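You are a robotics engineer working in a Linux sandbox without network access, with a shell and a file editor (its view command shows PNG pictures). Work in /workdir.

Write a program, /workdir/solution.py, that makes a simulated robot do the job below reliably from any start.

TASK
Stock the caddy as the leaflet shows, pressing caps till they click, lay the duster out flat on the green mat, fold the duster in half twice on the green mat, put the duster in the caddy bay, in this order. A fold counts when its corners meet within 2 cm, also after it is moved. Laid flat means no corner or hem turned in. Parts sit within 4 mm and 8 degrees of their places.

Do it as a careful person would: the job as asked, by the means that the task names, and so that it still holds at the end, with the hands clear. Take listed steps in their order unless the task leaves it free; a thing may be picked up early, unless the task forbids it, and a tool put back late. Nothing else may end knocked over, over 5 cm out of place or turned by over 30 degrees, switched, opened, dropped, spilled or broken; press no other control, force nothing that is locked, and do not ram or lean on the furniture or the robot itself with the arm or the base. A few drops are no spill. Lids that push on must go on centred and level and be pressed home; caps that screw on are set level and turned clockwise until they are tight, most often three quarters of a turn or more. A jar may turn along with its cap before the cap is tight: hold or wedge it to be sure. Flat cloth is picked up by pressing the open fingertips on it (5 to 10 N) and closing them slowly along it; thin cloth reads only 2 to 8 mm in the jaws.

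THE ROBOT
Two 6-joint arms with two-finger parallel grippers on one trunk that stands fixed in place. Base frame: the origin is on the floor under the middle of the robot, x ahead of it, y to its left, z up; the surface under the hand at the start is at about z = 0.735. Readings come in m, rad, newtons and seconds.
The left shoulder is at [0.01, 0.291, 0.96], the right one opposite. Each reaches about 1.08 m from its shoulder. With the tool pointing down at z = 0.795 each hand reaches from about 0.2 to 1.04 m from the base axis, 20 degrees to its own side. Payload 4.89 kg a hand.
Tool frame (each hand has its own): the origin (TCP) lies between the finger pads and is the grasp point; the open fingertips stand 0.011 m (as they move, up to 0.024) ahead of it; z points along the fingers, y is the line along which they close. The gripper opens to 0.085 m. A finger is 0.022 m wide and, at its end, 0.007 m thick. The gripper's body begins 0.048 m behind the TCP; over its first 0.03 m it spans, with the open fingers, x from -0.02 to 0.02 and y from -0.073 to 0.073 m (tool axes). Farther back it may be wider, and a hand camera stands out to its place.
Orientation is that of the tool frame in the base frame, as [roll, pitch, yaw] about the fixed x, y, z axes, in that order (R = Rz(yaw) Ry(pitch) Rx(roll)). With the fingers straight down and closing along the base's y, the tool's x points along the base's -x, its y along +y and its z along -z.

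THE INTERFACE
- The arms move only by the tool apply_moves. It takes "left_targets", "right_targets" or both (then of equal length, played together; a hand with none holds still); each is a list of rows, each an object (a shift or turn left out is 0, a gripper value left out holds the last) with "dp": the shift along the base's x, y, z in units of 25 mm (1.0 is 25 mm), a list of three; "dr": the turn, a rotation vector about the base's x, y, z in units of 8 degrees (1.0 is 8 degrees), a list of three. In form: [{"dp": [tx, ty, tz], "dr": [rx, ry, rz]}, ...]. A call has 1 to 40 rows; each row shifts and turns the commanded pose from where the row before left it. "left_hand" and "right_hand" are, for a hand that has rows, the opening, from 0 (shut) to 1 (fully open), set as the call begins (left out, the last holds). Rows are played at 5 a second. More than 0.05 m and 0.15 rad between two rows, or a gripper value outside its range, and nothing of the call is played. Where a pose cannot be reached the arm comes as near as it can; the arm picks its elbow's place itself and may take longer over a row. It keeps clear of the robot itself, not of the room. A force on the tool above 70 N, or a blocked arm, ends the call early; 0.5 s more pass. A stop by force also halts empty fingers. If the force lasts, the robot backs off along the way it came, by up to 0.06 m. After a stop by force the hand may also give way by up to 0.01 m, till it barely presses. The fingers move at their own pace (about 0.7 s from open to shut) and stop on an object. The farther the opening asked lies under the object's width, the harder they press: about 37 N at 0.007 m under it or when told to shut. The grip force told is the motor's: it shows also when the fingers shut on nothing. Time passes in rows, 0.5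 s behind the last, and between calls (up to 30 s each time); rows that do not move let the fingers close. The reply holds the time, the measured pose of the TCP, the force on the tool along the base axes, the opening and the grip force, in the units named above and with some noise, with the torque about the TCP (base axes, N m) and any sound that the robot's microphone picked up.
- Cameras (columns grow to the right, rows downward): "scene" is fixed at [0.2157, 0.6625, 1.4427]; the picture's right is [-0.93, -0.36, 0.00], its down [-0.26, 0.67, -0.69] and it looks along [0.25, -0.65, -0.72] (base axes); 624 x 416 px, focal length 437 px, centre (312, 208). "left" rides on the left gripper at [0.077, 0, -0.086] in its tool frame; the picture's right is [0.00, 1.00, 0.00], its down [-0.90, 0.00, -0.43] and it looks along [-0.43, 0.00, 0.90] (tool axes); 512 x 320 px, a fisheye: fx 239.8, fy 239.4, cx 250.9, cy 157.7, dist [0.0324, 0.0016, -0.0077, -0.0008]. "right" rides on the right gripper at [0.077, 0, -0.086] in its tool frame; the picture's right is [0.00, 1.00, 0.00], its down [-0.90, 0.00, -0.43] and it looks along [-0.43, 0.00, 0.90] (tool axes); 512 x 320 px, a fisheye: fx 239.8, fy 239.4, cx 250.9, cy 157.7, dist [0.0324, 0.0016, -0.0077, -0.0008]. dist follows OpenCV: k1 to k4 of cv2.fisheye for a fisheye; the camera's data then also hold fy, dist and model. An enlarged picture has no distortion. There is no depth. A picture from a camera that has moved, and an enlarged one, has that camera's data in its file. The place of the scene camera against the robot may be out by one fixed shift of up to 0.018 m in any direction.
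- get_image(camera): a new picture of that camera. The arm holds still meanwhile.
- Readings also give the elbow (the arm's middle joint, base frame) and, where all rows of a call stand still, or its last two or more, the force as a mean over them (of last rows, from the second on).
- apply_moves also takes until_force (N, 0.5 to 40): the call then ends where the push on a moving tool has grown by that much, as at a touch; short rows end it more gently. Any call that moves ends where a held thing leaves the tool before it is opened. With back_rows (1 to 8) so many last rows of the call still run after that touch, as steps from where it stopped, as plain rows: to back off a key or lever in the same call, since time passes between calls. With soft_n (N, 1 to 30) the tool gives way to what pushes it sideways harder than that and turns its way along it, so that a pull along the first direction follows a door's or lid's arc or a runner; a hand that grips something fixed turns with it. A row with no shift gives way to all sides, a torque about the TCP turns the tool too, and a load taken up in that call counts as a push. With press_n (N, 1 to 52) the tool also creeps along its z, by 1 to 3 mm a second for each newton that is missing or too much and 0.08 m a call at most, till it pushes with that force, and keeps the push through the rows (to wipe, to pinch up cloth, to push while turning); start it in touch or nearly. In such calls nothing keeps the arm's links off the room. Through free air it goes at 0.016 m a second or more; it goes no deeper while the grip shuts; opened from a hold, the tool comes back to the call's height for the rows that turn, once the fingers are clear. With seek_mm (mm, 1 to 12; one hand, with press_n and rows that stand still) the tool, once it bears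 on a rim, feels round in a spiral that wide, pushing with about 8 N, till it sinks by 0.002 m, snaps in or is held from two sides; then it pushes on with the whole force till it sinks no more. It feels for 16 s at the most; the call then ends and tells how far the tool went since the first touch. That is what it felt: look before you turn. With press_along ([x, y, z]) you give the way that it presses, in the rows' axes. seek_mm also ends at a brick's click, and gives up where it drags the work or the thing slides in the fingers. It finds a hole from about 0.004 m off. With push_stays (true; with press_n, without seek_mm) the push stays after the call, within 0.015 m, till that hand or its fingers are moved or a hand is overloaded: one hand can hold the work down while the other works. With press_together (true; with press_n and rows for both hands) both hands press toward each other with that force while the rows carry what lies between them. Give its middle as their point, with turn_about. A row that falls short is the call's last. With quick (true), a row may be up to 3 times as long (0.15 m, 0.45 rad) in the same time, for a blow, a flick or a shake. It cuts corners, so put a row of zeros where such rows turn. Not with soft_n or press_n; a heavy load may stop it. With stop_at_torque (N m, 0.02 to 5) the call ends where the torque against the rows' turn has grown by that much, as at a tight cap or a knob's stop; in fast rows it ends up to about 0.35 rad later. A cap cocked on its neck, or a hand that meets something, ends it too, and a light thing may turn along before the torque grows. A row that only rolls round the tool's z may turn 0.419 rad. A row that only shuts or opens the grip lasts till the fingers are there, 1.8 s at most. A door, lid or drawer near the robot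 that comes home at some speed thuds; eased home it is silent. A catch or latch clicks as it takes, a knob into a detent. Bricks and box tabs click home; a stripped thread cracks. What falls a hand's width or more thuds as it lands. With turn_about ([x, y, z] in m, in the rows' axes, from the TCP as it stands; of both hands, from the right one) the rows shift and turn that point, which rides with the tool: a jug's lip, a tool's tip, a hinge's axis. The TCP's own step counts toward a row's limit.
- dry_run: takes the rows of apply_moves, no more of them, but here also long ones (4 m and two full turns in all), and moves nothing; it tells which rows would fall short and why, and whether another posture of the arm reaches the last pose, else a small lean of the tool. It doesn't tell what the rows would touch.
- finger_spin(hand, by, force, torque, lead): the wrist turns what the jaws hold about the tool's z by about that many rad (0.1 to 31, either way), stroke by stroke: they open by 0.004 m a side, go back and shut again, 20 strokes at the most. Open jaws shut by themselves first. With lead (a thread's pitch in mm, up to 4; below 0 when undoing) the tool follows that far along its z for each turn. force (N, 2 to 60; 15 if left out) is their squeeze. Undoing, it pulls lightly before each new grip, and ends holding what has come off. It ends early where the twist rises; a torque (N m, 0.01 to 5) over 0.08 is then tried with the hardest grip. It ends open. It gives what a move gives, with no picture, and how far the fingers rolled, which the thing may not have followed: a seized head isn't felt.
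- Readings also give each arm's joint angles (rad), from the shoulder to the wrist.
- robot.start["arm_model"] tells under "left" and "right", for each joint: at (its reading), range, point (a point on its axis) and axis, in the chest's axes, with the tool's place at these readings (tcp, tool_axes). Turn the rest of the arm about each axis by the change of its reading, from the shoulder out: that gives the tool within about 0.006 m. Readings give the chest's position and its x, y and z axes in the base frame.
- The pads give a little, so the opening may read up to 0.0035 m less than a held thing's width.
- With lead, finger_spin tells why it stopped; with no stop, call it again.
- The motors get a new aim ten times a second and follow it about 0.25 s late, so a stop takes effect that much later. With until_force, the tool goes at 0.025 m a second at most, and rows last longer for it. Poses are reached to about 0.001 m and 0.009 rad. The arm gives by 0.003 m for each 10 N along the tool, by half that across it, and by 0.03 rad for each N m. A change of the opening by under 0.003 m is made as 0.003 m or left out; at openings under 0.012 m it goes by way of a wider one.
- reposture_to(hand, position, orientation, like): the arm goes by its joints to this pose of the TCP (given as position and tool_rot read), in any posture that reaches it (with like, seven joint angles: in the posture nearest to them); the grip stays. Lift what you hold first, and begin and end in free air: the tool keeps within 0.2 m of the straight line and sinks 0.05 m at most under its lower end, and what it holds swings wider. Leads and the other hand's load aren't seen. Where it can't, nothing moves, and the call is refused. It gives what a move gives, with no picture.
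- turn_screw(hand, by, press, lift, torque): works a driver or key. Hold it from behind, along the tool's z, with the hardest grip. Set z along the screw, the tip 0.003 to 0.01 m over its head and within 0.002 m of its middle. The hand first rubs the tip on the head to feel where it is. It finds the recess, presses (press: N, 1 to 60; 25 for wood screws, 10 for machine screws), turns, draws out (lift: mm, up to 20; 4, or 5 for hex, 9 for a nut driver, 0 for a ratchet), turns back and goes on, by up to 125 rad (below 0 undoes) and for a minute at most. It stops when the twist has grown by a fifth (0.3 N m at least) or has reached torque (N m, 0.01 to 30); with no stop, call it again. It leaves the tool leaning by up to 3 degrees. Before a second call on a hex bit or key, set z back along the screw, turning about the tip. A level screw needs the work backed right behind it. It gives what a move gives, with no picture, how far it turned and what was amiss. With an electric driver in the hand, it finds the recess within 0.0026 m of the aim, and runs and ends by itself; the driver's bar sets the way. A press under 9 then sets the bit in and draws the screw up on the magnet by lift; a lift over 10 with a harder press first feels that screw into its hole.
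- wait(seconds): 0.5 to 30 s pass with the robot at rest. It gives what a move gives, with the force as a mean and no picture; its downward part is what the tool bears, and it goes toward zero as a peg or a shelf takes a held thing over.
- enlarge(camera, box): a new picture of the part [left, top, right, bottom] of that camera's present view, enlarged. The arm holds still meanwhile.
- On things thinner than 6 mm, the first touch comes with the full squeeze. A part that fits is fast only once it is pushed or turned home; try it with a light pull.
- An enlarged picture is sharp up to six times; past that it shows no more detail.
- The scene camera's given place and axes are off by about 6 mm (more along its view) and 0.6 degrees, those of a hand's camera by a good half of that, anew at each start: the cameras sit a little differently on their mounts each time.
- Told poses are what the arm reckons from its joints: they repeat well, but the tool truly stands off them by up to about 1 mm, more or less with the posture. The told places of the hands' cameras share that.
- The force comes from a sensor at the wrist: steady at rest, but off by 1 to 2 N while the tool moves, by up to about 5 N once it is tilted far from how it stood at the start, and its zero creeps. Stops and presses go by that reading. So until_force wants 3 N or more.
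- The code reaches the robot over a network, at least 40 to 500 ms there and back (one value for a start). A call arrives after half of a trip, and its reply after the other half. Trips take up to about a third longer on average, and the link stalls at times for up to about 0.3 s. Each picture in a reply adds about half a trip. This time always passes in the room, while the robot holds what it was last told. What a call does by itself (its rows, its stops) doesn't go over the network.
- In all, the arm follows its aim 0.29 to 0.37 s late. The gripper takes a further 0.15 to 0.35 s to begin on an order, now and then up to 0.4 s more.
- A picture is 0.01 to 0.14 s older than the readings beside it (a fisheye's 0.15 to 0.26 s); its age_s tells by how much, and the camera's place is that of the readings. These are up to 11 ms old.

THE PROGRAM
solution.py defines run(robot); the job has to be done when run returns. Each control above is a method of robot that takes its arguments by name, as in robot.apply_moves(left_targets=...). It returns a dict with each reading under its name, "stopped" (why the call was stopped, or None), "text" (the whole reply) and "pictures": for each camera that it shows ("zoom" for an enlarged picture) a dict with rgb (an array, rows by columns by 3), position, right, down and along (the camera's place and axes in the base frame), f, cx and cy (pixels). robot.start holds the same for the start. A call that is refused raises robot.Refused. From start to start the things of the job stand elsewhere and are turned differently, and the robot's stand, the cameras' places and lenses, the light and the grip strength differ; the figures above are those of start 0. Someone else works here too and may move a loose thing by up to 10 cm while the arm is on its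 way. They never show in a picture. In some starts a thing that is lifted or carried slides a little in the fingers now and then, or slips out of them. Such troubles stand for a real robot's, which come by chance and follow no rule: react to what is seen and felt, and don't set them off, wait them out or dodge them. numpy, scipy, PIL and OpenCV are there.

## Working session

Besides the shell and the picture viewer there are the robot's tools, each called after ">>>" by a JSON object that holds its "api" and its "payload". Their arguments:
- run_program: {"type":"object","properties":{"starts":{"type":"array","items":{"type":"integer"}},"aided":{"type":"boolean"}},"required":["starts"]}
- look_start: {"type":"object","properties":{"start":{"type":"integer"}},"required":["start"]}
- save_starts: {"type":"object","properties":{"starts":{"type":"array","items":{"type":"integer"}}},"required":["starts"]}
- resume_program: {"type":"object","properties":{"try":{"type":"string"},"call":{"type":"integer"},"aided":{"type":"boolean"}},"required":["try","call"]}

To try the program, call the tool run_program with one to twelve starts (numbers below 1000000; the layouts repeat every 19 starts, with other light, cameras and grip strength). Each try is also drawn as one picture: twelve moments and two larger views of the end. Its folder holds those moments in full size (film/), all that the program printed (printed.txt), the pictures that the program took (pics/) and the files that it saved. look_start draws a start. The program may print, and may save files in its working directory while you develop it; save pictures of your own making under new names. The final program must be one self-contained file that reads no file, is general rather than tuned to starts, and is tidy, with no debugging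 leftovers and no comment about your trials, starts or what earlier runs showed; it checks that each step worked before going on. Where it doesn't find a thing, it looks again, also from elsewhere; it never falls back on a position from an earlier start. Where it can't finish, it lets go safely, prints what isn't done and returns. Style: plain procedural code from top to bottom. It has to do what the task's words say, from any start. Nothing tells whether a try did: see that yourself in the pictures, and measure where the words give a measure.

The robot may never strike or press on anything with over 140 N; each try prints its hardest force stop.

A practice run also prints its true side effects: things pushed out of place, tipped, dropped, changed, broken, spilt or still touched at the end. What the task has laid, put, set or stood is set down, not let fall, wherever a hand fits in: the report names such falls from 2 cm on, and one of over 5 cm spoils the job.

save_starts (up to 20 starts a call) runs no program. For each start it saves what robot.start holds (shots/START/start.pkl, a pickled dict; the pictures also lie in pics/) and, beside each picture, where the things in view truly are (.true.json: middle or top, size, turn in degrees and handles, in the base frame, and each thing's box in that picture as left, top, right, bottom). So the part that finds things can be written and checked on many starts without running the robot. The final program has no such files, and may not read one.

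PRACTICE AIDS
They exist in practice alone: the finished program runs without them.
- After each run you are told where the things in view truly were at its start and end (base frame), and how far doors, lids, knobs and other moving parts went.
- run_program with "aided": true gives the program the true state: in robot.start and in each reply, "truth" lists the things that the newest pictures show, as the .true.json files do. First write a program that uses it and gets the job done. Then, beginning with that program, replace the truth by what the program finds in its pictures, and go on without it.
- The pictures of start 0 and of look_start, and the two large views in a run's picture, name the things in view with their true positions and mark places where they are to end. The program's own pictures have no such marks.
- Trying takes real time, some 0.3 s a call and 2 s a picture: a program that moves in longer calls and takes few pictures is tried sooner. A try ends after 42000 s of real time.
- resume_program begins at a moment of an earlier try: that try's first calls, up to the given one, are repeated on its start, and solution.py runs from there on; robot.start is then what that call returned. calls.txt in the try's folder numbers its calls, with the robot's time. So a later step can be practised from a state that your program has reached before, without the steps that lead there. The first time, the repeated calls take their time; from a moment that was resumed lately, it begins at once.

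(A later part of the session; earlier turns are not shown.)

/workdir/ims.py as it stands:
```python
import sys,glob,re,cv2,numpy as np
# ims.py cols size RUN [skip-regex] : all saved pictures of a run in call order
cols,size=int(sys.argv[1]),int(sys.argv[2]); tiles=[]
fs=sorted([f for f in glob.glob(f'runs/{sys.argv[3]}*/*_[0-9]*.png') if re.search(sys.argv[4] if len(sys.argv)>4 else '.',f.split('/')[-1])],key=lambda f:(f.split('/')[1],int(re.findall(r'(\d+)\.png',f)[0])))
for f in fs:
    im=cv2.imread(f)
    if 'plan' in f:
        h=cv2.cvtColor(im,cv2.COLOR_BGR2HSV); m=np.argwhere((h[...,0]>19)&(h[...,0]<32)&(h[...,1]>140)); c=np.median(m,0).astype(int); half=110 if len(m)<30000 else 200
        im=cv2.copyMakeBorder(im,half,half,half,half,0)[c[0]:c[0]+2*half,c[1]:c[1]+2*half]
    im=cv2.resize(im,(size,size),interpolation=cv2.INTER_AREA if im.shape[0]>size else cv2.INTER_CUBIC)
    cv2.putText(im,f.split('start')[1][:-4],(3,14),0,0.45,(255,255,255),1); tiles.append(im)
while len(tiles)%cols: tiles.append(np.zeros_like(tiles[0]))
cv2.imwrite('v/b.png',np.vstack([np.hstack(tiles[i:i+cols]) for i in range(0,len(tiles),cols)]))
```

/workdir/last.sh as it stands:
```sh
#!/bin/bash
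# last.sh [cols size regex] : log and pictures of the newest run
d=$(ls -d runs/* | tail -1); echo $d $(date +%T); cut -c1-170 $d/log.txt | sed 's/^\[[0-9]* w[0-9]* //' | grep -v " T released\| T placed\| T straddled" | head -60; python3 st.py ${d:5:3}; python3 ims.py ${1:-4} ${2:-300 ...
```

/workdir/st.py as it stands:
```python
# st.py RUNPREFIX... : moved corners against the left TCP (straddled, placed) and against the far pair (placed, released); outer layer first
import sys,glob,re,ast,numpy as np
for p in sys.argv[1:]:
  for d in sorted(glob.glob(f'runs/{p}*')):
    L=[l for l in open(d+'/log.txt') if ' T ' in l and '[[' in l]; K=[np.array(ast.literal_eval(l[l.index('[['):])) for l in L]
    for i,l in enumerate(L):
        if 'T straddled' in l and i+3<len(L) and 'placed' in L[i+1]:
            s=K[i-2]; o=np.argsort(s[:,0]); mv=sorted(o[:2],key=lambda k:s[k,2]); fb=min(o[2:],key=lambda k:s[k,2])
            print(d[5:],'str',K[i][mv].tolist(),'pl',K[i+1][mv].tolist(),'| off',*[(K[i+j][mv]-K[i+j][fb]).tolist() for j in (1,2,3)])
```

>>> {"api": "resume_program", "payload": {"try": "072_start40", "call": 579, "aided": true}}

```text
start 40: the program ran to its end; ended at 975 s after 60 calls; force stops 0; side effects: none; picture: runs/076_start40/film.png
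truly, at the start (base frame, m): cleaning caddy middle [0.475, -0.072, 0.749], turned 140.0 degrees; cleaner bottle middle [0.577, -0.262, 0.779], turned 0.0 degrees; swab tube middle [0.833, -0.131, 0.77], turned 77.0 degrees; dusting brush middle [0.528, -0.29, 0.775], turned 178.0 degrees; air blower middle [0.412, -0.404, 0.787], turned 27.0 degrees; bottle cap middle [0.669, -0.326, 0.747], turned -144.0 degrees; tube cap middle [0.627, -0.388, 0.745], turned 21.0 degrees; brush cap middle [0.844, -0.256, 0.749], turned -104.0 degrees; duster middle [0.736, -0.087, 0.755], its own corners [[0.677, -0.132, 0.736], [0.651, -0.062, 0.756], [0.822, -0.056, 0.736], [0.803, -0.14, 0.743]], 23% lying open; green mat top [0.515, 0.222, 0.737], turned -85.0 degrees; caddy bay top [0.49, -0.053, 0.742], turned 140.0 degrees; short antenna middle [0.704, -0.443, 0.784], turned 95.0 degrees; radio housing middle [0.641, -0.519, 0.795], turned -85.0 degrees; leaflet middle [0.847, 0.241, 0.868], turned -86.0 degrees; antenna holder middle [0.704, -0.443, 0.747], turned -85.0 degrees; channel knob middle [0.537, -0.479, 0.745], turned 95.0 degrees
truly, at the end (base frame, m): cleaning caddy middle [0.48, -0.225, 0.748], turned 116.0 degrees; cleaner bottle middle [0.421, -0.334, 0.785], turned 58.0 degrees; swab tube middle [0.401, -0.291, 0.776], turned -124.0 degrees; dusting brush middle [0.381, -0.252, 0.781], turned 113.0 degrees; air blower middle [0.359, -0.207, 0.793], turned -19.0 degrees; bottle cap middle [0.421, -0.334, 0.826], turned -125.0 degrees; tube cap middle [0.401, -0.291, 0.807], turned -64.0 degrees; brush cap middle [0.381, -0.252, 0.807], turned 130.0 degrees; duster middle [0.602, 0.171, 0.743], its own corners [[0.687, 0.215, 0.738], [0.663, 0.24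, 0.75], [0.662, 0.246, 0.743], [0.659, 0.246, 0.745]], 27% lying open; green mat top [0.515, 0.222, 0.737], turned -85.0 degrees; caddy bay top [0.502, -0.214, 0.741], turned 116.0 degrees; leaflet middle [0.847, 0.241, 0.868], turned -86.0 degrees; radio housing middle [0.641, -0.519, 0.795], turned -85.0 degrees; channel knob middle [0.537, -0.479, 0.745], turned 95.0 degrees; volume knob middle [0.515, -0.561, 0.743], turned 95.0 degrees; short antenna middle [0.704, -0.443, 0.784], turned 95.0 degrees
truly, parts that move: spares carton back wall turns from 90 (shut) to 0 (open) degrees: 178 at the start, 178 to 178 on the way, 178 at the end; spares carton right bottom flap turns from 90 (shut) to 0 (open) degrees: -0 at the start, -0 to -0 on the way, -0 at the end; spares carton back top flap turns from 90 (shut) to 0 (open) degrees: 0 at the start, 0 to 0 on the way, 0 at the end; spares carton back bottom flap turns from 90 (shut) to 0 (open) degrees: 0 at the start, 0 to 0 on the way, 0 at the end
```

```bash
cd /workdir && ./last.sh 4 320 'peek|side|plan_0[3-9]' | tail -n +6
```

```text
c11]  T stood 0.41 0.846 [[-81, 81, -93], [-82, 77, -102], [211, 108, -99], [205, 104, -88]]
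c17] straddled 0.0023 0.0023
c51]  T view 0.27 0.769 [[687, 215, 738], [663, 240, 750], [662, 246, 743], [659, 246, 745]]
c52]  OFF packet 42 [[19, -22, 0], [-5, 3, 12], [-6, 9, 5], [-9, 9, 7]] 0.769
c60] READY
c60] folded? 2 share 0.25 [-16.  -2.   4.  24.] [ 1.  1.  0. 30.] -8 21
076_start40 str [[-16, 6, -44], [-16, 13, -39]] pl [[-22, 38, -22], [-7, 33, -21]] | off [[-28, -3, 30], [-13, -8, 31]] [[-28, -3, 30], [-13, -8, 31]] [[0, -6, 11], [25, -31, -5]]
```

View /workdir/v/b.png

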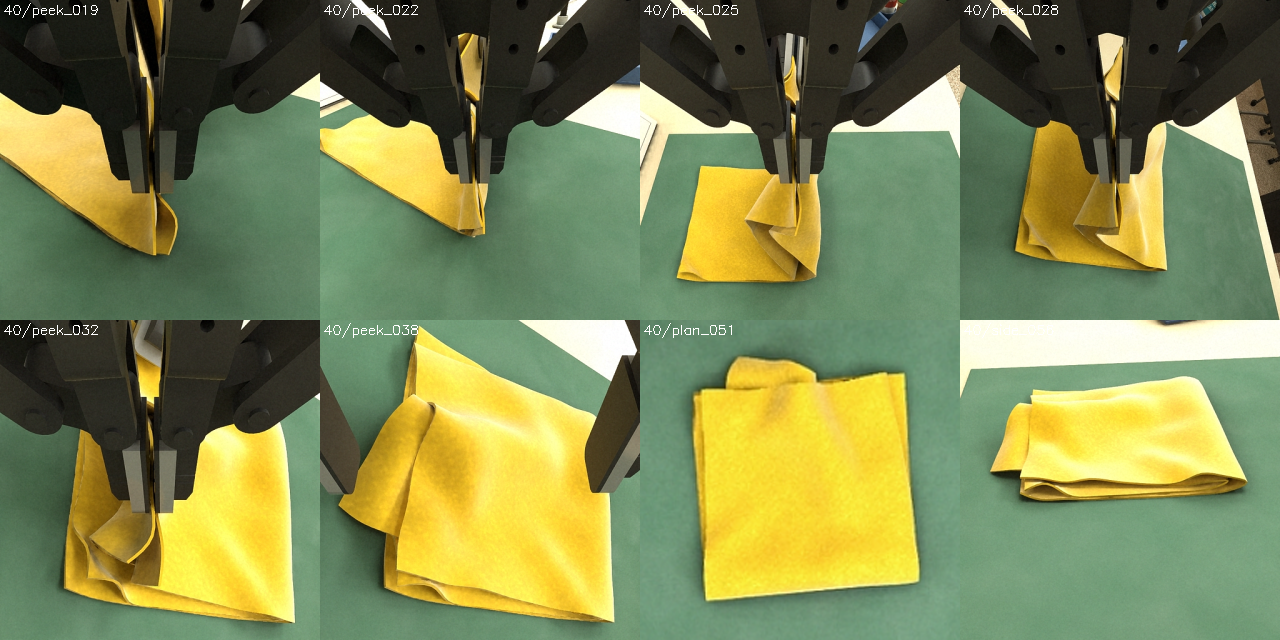

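```bash
cd /workdir && wc -l src/*.py && cat src/p4_fold.py
```

```text
    83 src/dev_head.py
    30 src/m_data.py
    30 src/m_drag.py
    16 src/m_fold.py
     9 src/m_full.py
    11 src/m_job.py
    34 src/m_lift.py
    12 src/m_loop.py
    39 src/m_move.py
     1 src/m_none.py
    30 src/m_pics.py
    51 src/m_scoop.py
    51 src/m_scoop049.py
    10 src/m_spread.py
     8 src/m_stock.py
    48 src/m_tent.py
    18 src/m_two.py
    26 src/m_x.py
   323 src/old_air.py
   358 src/p1_base.py
   667 src/p2_parts.py
   444 src/p3_cloth.py
   256 src/p4_fold.py
    43 src/p5_run.py
    28 src/x_head.py
  2626 total
# ---------------------------------------------------------------- folding and packing

INSET = 0.02


def fold_once(rim):
    """Pinch the middles of the near and far hems, lift until the halves hang together, and draw them out to the right.

    The right hand keeps its hold on the near end of the fold."""
    ahead = heading(bot["mat"]["yaw"])
    near, far, along = midline(rim, ahead)
    if not pinch({"left": pose(far - INSET * along + 0.036 * UP, bearing(along)),
                  "right": pose(near + INSET * along + 0.036 * UP, bearing(along) + np.pi)}):
        return False
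    grips = {hand: here(hand) for hand in SIDE}
    middle = np.mean([crest(grip) for grip in grips.values()], axis=0)
    swing = wrap(bearing(ahead) - bearing(along))

    def held(across, height, tip):
        turn = Rotation.from_rotvec(tip * ahead) * Rotation.from_rotvec(swing * UP)
        return {hand: carried(grips[hand], middle, mat_point(0.0, across, MAT_TOP + height), turn.as_rotvec()) for hand in SIDE}

    if not carry({hand: shifted(grips[hand], 0.15 * UP) for hand in SIDE}, held(0.07, 0.175, 0.0), held(0.06, 0.15, 0.0),
                 held(0.0, 0.11, 0.15), held(-0.092, 0.035, 0.5), held(-0.10, 0.025, 0.5), step=0.012):
        return False
    slip_off("left", 0.04 * np.cross(ahead, UP))
    return holds_cloth("right")


def crest(where):
    """Where the top of a pinched-up fold lies between the pads."""
    return where[:3] + 0.006 * tool_axes(where)[:, 2]


def slip_off(hand, run):
    """Open the fingers and draw them off a fold level, which tips it over flat."""
    set_jaws({hand: gap(hand) + 0.012})
    away = shifted(here(hand), run + 0.004 * UP)
    play(route([{hand: away}, {hand: shifted(away, 0.06 * UP)}], step=0.012))
    play(route([{hand: raised(here(hand), CLEAR)}]))


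def fold_again():
    """Turn the strip's near end over onto the far one.

    The right hand lifts it by the fold until it stands as a triangle, and the left one takes its loose corners by their faces."""
    spot = mat_point(0.0, -0.03, MAT_TOP + 0.002)
    set_jaws({"left": OPEN})
    rim = duster_outline(look_from("left", spot, 0.5, field=0.95), spot)
    log_truth("view", None)
    if rim is None or not folded(rim, 1, here("right")[:2]):
        return
    along = midline(rim, heading(bot["mat"]["yaw"]))[2]
    leftward = np.cross(UP, along)
    corners = sorted((at_height(corner, spot[2]) for corner in frame_of(rim)), key=lambda corner: corner @ leftward)
    pivot, near = np.mean(corners[:2], axis=0), min(corners[2:], key=lambda corner: corner @ along)
    radius = (pivot - crest(here("right"))) @ along
    log("radius", round(radius, 4), ((crest(here("right")) - pivot) @ leftward).round(4))

    def at_fold(angle, roll):
        turn = Rotation.from_rotvec(roll * (np.sin(angle) * leftward - np.cos(angle) * along))
        spoke, liked = turn.apply(-along), unit(leftward - UP)
        fingers = unit(liked - 0.6 * (liked @ spoke) * spoke)
        closing = unit(np.cross(spoke, fingers))
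        tips = pivot + radius * spoke + 0.02 * turn.apply(leftward) + X["taut"] * np.sin(roll) * UP
        return {"right": pose_from(tips - 0.024 * fingers, np.array([np.cross(closing, fingers), closing, fingers]).T, np.pi / 2)}

    def at_hem(angle, roll, spot, lean, lift=0.0):
        turn = Rotation.from_rotvec(roll * (np.sin(angle) * leftward - np.cos(angle) * along))
        return {"left": on_tips(pivot + turn.apply(near - spot[0] * leftward + spot[1] * along - pivot) + lift * UP,
                                bearing(turn.apply(-leftward)), lean[0] * along + lean[1] * leftward)}

    if not carry(*(at_fold(np.pi / 4, roll) for roll in np.linspace(0.4, np.pi / 2, 4)), step=0.012):
        return
    log_truth("stood", "right")
    grip = at_hem(np.pi / 4, np.pi / 2, X["take"], (0.28, -0.28))["left"]
    stops = within_reach(*({"left": shifted(grip, -back * tool_axes(grip)[:, 2] + rise * UP)} for back, rise in ((0.03, 0.1), (0.03, 0.0), (-0.006, 0.0), (-0.002, 0.0), (0.0, 0.0))),
                         level_pads=True)
    if not stops:
        return
    move(stops[0], jaws={"left": 0.06})
    move(*stops[1:3], step=0.015)
    for stop, opening in ((stops[3], 0.035), (stops[4], 0.014)):
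        move(stop, jaws={"left": opening})
    set_jaws({"left": 0.0})
    log("straddled", gap("left"), gap("right"))
    log_truth("straddled", "left")
    log_peek("left")
    course = ((0.95, 1.57, 1.57, (0.2, -0.2)), (1.25, 1.57, 1.57, (0.1, -0.1)), (1.57, 1.7, 1.7, (0.0, 0.0)), (1.57, 2.1, 2.1, (-0.35, 0.0)),
              (1.57, 2.5, 2.5, (-0.55, 0.05)), (1.57, 3.0, 2.87, (-0.55, 0.15)))
    stops = [at_fold(angle, roll) | at_hem(angle, hem_roll, X["put" if roll > 2.6 else "take"], lean, X["taut"] * np.sin(roll)) for angle, roll, hem_roll, lean in course]
    for part in (stops[:1], stops[1:3], stops[3:5]):
        carry(*part, step=0.012); log_peek("left", 0.16)
    if holds_cloth("left") and carry(*stops[5:], step=0.012):
        log_truth("placed", "left")
        log_peek("left")
        slip_off("right", -0.04 * leftward)
        log_truth("released", "right")
        set_jaws({"left": OPEN})
        log_peek("left")
        grip = here("left")
        move({"left": shifted(grip, 0.05 * UP)}, {"left": pose(at_height(grip[:3] + 0.06 * leftward, 0.92), grip[3])}, step=0.02)
        log_truth("released", "left")


def scoop(edge, inward, push):
    """Take all layers by their edge with the right hand: one pad pushes against it and lifts it, and the other closes on it."""
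    wide, slant, floor = 0.07, 0.12, 0.0
    yaw = grip_across(edge, inward, 0.0)[3]

    def pad_at(reach, height, lean, opening=wide):
        where = pose([0.0, 0.0, 0.0], yaw, lean, bearing(inward))
        across = np.sin(lean) * UP + np.cos(lean) * inward
        ahead = (0.024 - 0.013 * (opening / OPEN) ** 2.7) * tool_axes(where)[:, 2]
        middle = edge + reach * inward + (floor + height) * UP + opening / 2 * across
        return {"right": carried(where, ahead, middle, across * tilt * (lean - slant))}

    for tilt in (0.0, 0.25, 0.5, -0.25, 0.75):
        approach = pad_at(-0.015, 0.15, slant), pad_at(-0.015, 0.012, slant)
        if reachable(*approach, *(pad_at(push, 0.012, SCOOP_LEAN, opening) for opening in (wide, 0.0))):
            break
    else:
        return False
    move(*approach, jaws={"right": wide})
    for _ in range(3):
        feel(pad_at(-0.015, -0.006, slant), 3)
        if here("right")[2] < pad_at(0.0, 0.004, slant)["right"][2]:
            break
    else:
        return False
    floor = here("right")[2] - pad_at(0.0, 0.0, slant)["right"][2]
    play(route([pad_at(0.005, 0.0, slant)], step=0.004), press_n=3)
    play(route([pad_at((0.005 + push) / 2, 0.006, slant), pad_at(push - 0.001, 0.011, SCOOP_LEAN / 2),
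                pad_at(push, 0.012, SCOOP_LEAN)], step=0.003, turn=0.09))
    for opening in np.linspace(wide, 0.0, 5)[1:]:
        play(route([pad_at(push, 0.012, SCOOP_LEAN, opening)]), {"right": opening})
    stay(["right"], 2)
    log("scooped", tilt, round(floor, 4), gap("right"))
    return 0.0018 < gap("right") < 0.01


def drag_into_bay(rim, tries):
    """Take the packet by its closed corner and draw it over a corner of the bay, along the bay's diagonal."""
    park("left")
    clear_mat()
    frame = frame_of(rim)
    corner = frame[np.argmax(frame @ heading(bot["mat"]["yaw"] - 2.1)[:2])]
    inward = at_height(unit(frame.mean(0) - corner), 0.0)
    corner = at_height(corner, MAT_TOP) + inward * ((rim - corner) @ inward[:2]).min()
    if not scoop(corner, inward, (0.016, 0.011, 0.02)[tries % 3]):
        return
    log_offs("scooped")
    bay, sockets = at_height(bot["caddy"]["place"], MAT_TOP), bearing(bot["caddy"]["axes"][:, 0])
    way = max((heading(sockets + turn) for turn in (-np.pi / 4, np.pi / 4)), key=lambda way: way @ (bay - corner))
    grip, bot["open"] = here("right"), -way
    yaw = grip[3] + wrap(bearing(way) - bearing(-inward))
    if carry(*({"right": where} for where in (
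            on_tips(corner - 0.01 * inward + 0.022 * UP, grip[3], grip[4:]), on_tips(bay - 0.20 * way + 0.025 * UP, yaw, -SCOOP_LEAN * way),
            on_tips(bay - 0.165 * way + 0.043 * UP, yaw, -SCOOP_LEAN * way),
            on_tips(bay - 0.05 * way + 0.043 * UP, yaw, -0.5 * way), on_tips(bay + 0.06 * way + 0.04 * UP, yaw, 0.2 * heading(sockets)),
            on_tips(bay + 0.092 * way + 0.034 * UP, yaw, 0.2 * heading(sockets)))), step=0.012):
        log_peek("right")
        slip_off("right", 0.015 * way)


def pack_duster():
    """Look at the duster, do the step that its state calls for, and so on until it lies folded in the bay."""
    stage, tries, spot = 0, 0, mat_point(0.18, -0.33)
    while len(bot["lays"]) < 60 and in_a_row("missed") < 4:
        try:
            set_down()
            rim = view_duster(at_height(spot, MAT_TOP + 0.004 * stage), 0.42 if stage > 2 else 0.55)
            log_sides(rim, stage)
            if stage == 3 and np.abs(on_caddy(rim)).max() < 0.106 and folded(rim, 2):
                return
            reached = next((k for k in sorted({min(stage + 1, 3), stage, 1} - {0}, reverse=True) if folded(rim, k - 1) and on_mat(rim)), 0)
            stage, tries = (reached, 0) if reached != stage else (stage, tries + 1)
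            if tries > 5:
                stage = 0
            log_stage(stage, tries)
            spot = (mat_point(0.0, 0.0), mat_point(0.0, -0.03), mat_point(0.04, -0.03), bot["caddy"]["place"])[stage]
            if stage:
                (fold_once, fold_again, drag_into_bay)[stage - 1](rim, tries)
            bot["lays"].append("folded" if stage else spread(rim))
        except RuntimeError as trouble:
            print("trying again:", trouble)
            log("TROUBLE", traceback.format_exc()[-400:])
            bot["lays"].append("missed")
    raise RuntimeError("the duster won't come right")


# ---------------------------------------------------------------- moving the caddy

def see_caddy():
    go_and_face("right", bot["caddy"]["place"], 0.40, easy_yaw("right", bot["caddy"]["place"]))
    caddy = track_caddy()
    bot["caddy"] = caddy or bot["caddy"]
    return bool(caddy)


def carry_caddy(goal):
    """Take the caddy by a side wall, lift it a little and set it down as the goal stands."""
    caddy, pivot = bot["caddy"], np.array([0.025, 0.0, 0.0])
    facing = bearing(caddy["axes"][:, 0])
    turn = wrap(bearing(goal["axes"][:, 0]) - facing)
    start, end = point_of(caddy, pivot), at_height(point_of(goal, pivot), TABLE)
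    easy = easy_yaw("right", (start + end) / 2) - turn / 2
    for side, (along, about) in [(side, way) for way in ((0.04, 0.0), (-0.01, np.pi)) for side in (1, -1)]:
        grip = pose(point_of(caddy, np.array([along, side * 0.0985, 0.034])), easy + wrap(facing + about - easy))
        stops = [{"right": carried(grip, start, start + min(1.0, 1.5 * share) * (end - start) + 0.021 * UP, share * turn * UP)}
                 for share in np.linspace(0.0, 1.0, 7)]
        if reachable({"right": raised(grip, 0.90)}, *stops):
            break
    else:
        raise RuntimeError("the caddy is out of reach")
    move({"right": raised(grip, 0.90)}, {"right": shifted(grip, 0.03 * UP)}, jaws={"right": 0.016})
    feel({"right": grip}, 5)
    log("wall", side, along, round(turn, 2), (here("right") - grip)[:3].round(4), force("right"))
    if here("right")[2] < grip[2] + 0.008:
        set_jaws({"right": 0.0})
        log("wall gap", gap("right"), force("right"), bot["now"]["right_wrist_torque"])
        if gap("right") > 0.002 and move(stops[0], step=0.004):
            log_caddy_state()
            play(route(stops[1:], step=0.005, turn=0.04), until_force=15)
            log_caddy_state()
            feel({"right": raised(here("right"), grip[2] - 0.002)}, 8, 0.002)
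            swung = here("right")[3] - grip[3]
            place = here("right")[:3] + spin(swung) @ (caddy["place"] - grip[:3])
            bot["caddy"] = thing(CADDY, at_height(place, caddy["place"][2]), spin(facing + swung))
    set_jaws({"right": 0.016})
    move({"right": shifted(here("right"), 0.04 * UP)}, step=0.015)
    move({"right": raised(here("right"), CLEAR)})


def clear_mat():
    """Stand the caddy to the right of the mat, with a free corner of the bay toward it."""
    for _ in range(5):
        if not see_caddy():
            locate_caddy("right")
        facing = bearing(bot["caddy"]["axes"][:, 0])
        angle = min(bot["mat"]["yaw"] + np.radians([-60, -160]), key=lambda angle: abs(wrap(angle - facing)))
        place = bot["mat"]["middle"] + spin(bot["mat"]["yaw"]) @ [-0.075, -0.44, 0.0] - 0.025 * heading(angle)
        if length((place - bot["caddy"]["place"])[:2]) < 0.025 and abs(wrap(angle - facing)) < 0.2:
            return
        carry_caddy(thing(CADDY, place, spin(angle)))
    raise RuntimeError("the caddy can't be moved off the mat")


def put_caddy_back(home):
    for _ in range(3):
        if not see_caddy():
            return
        turn = wrap(bearing(home["axes"][:, 0]) - bearing(bot["caddy"]["axes"][:, 0]))
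        if length((home["place"] - bot["caddy"]["place"])[:2]) < 0.025 and abs(turn) < 0.25:
            return
        carry_caddy(home)
```

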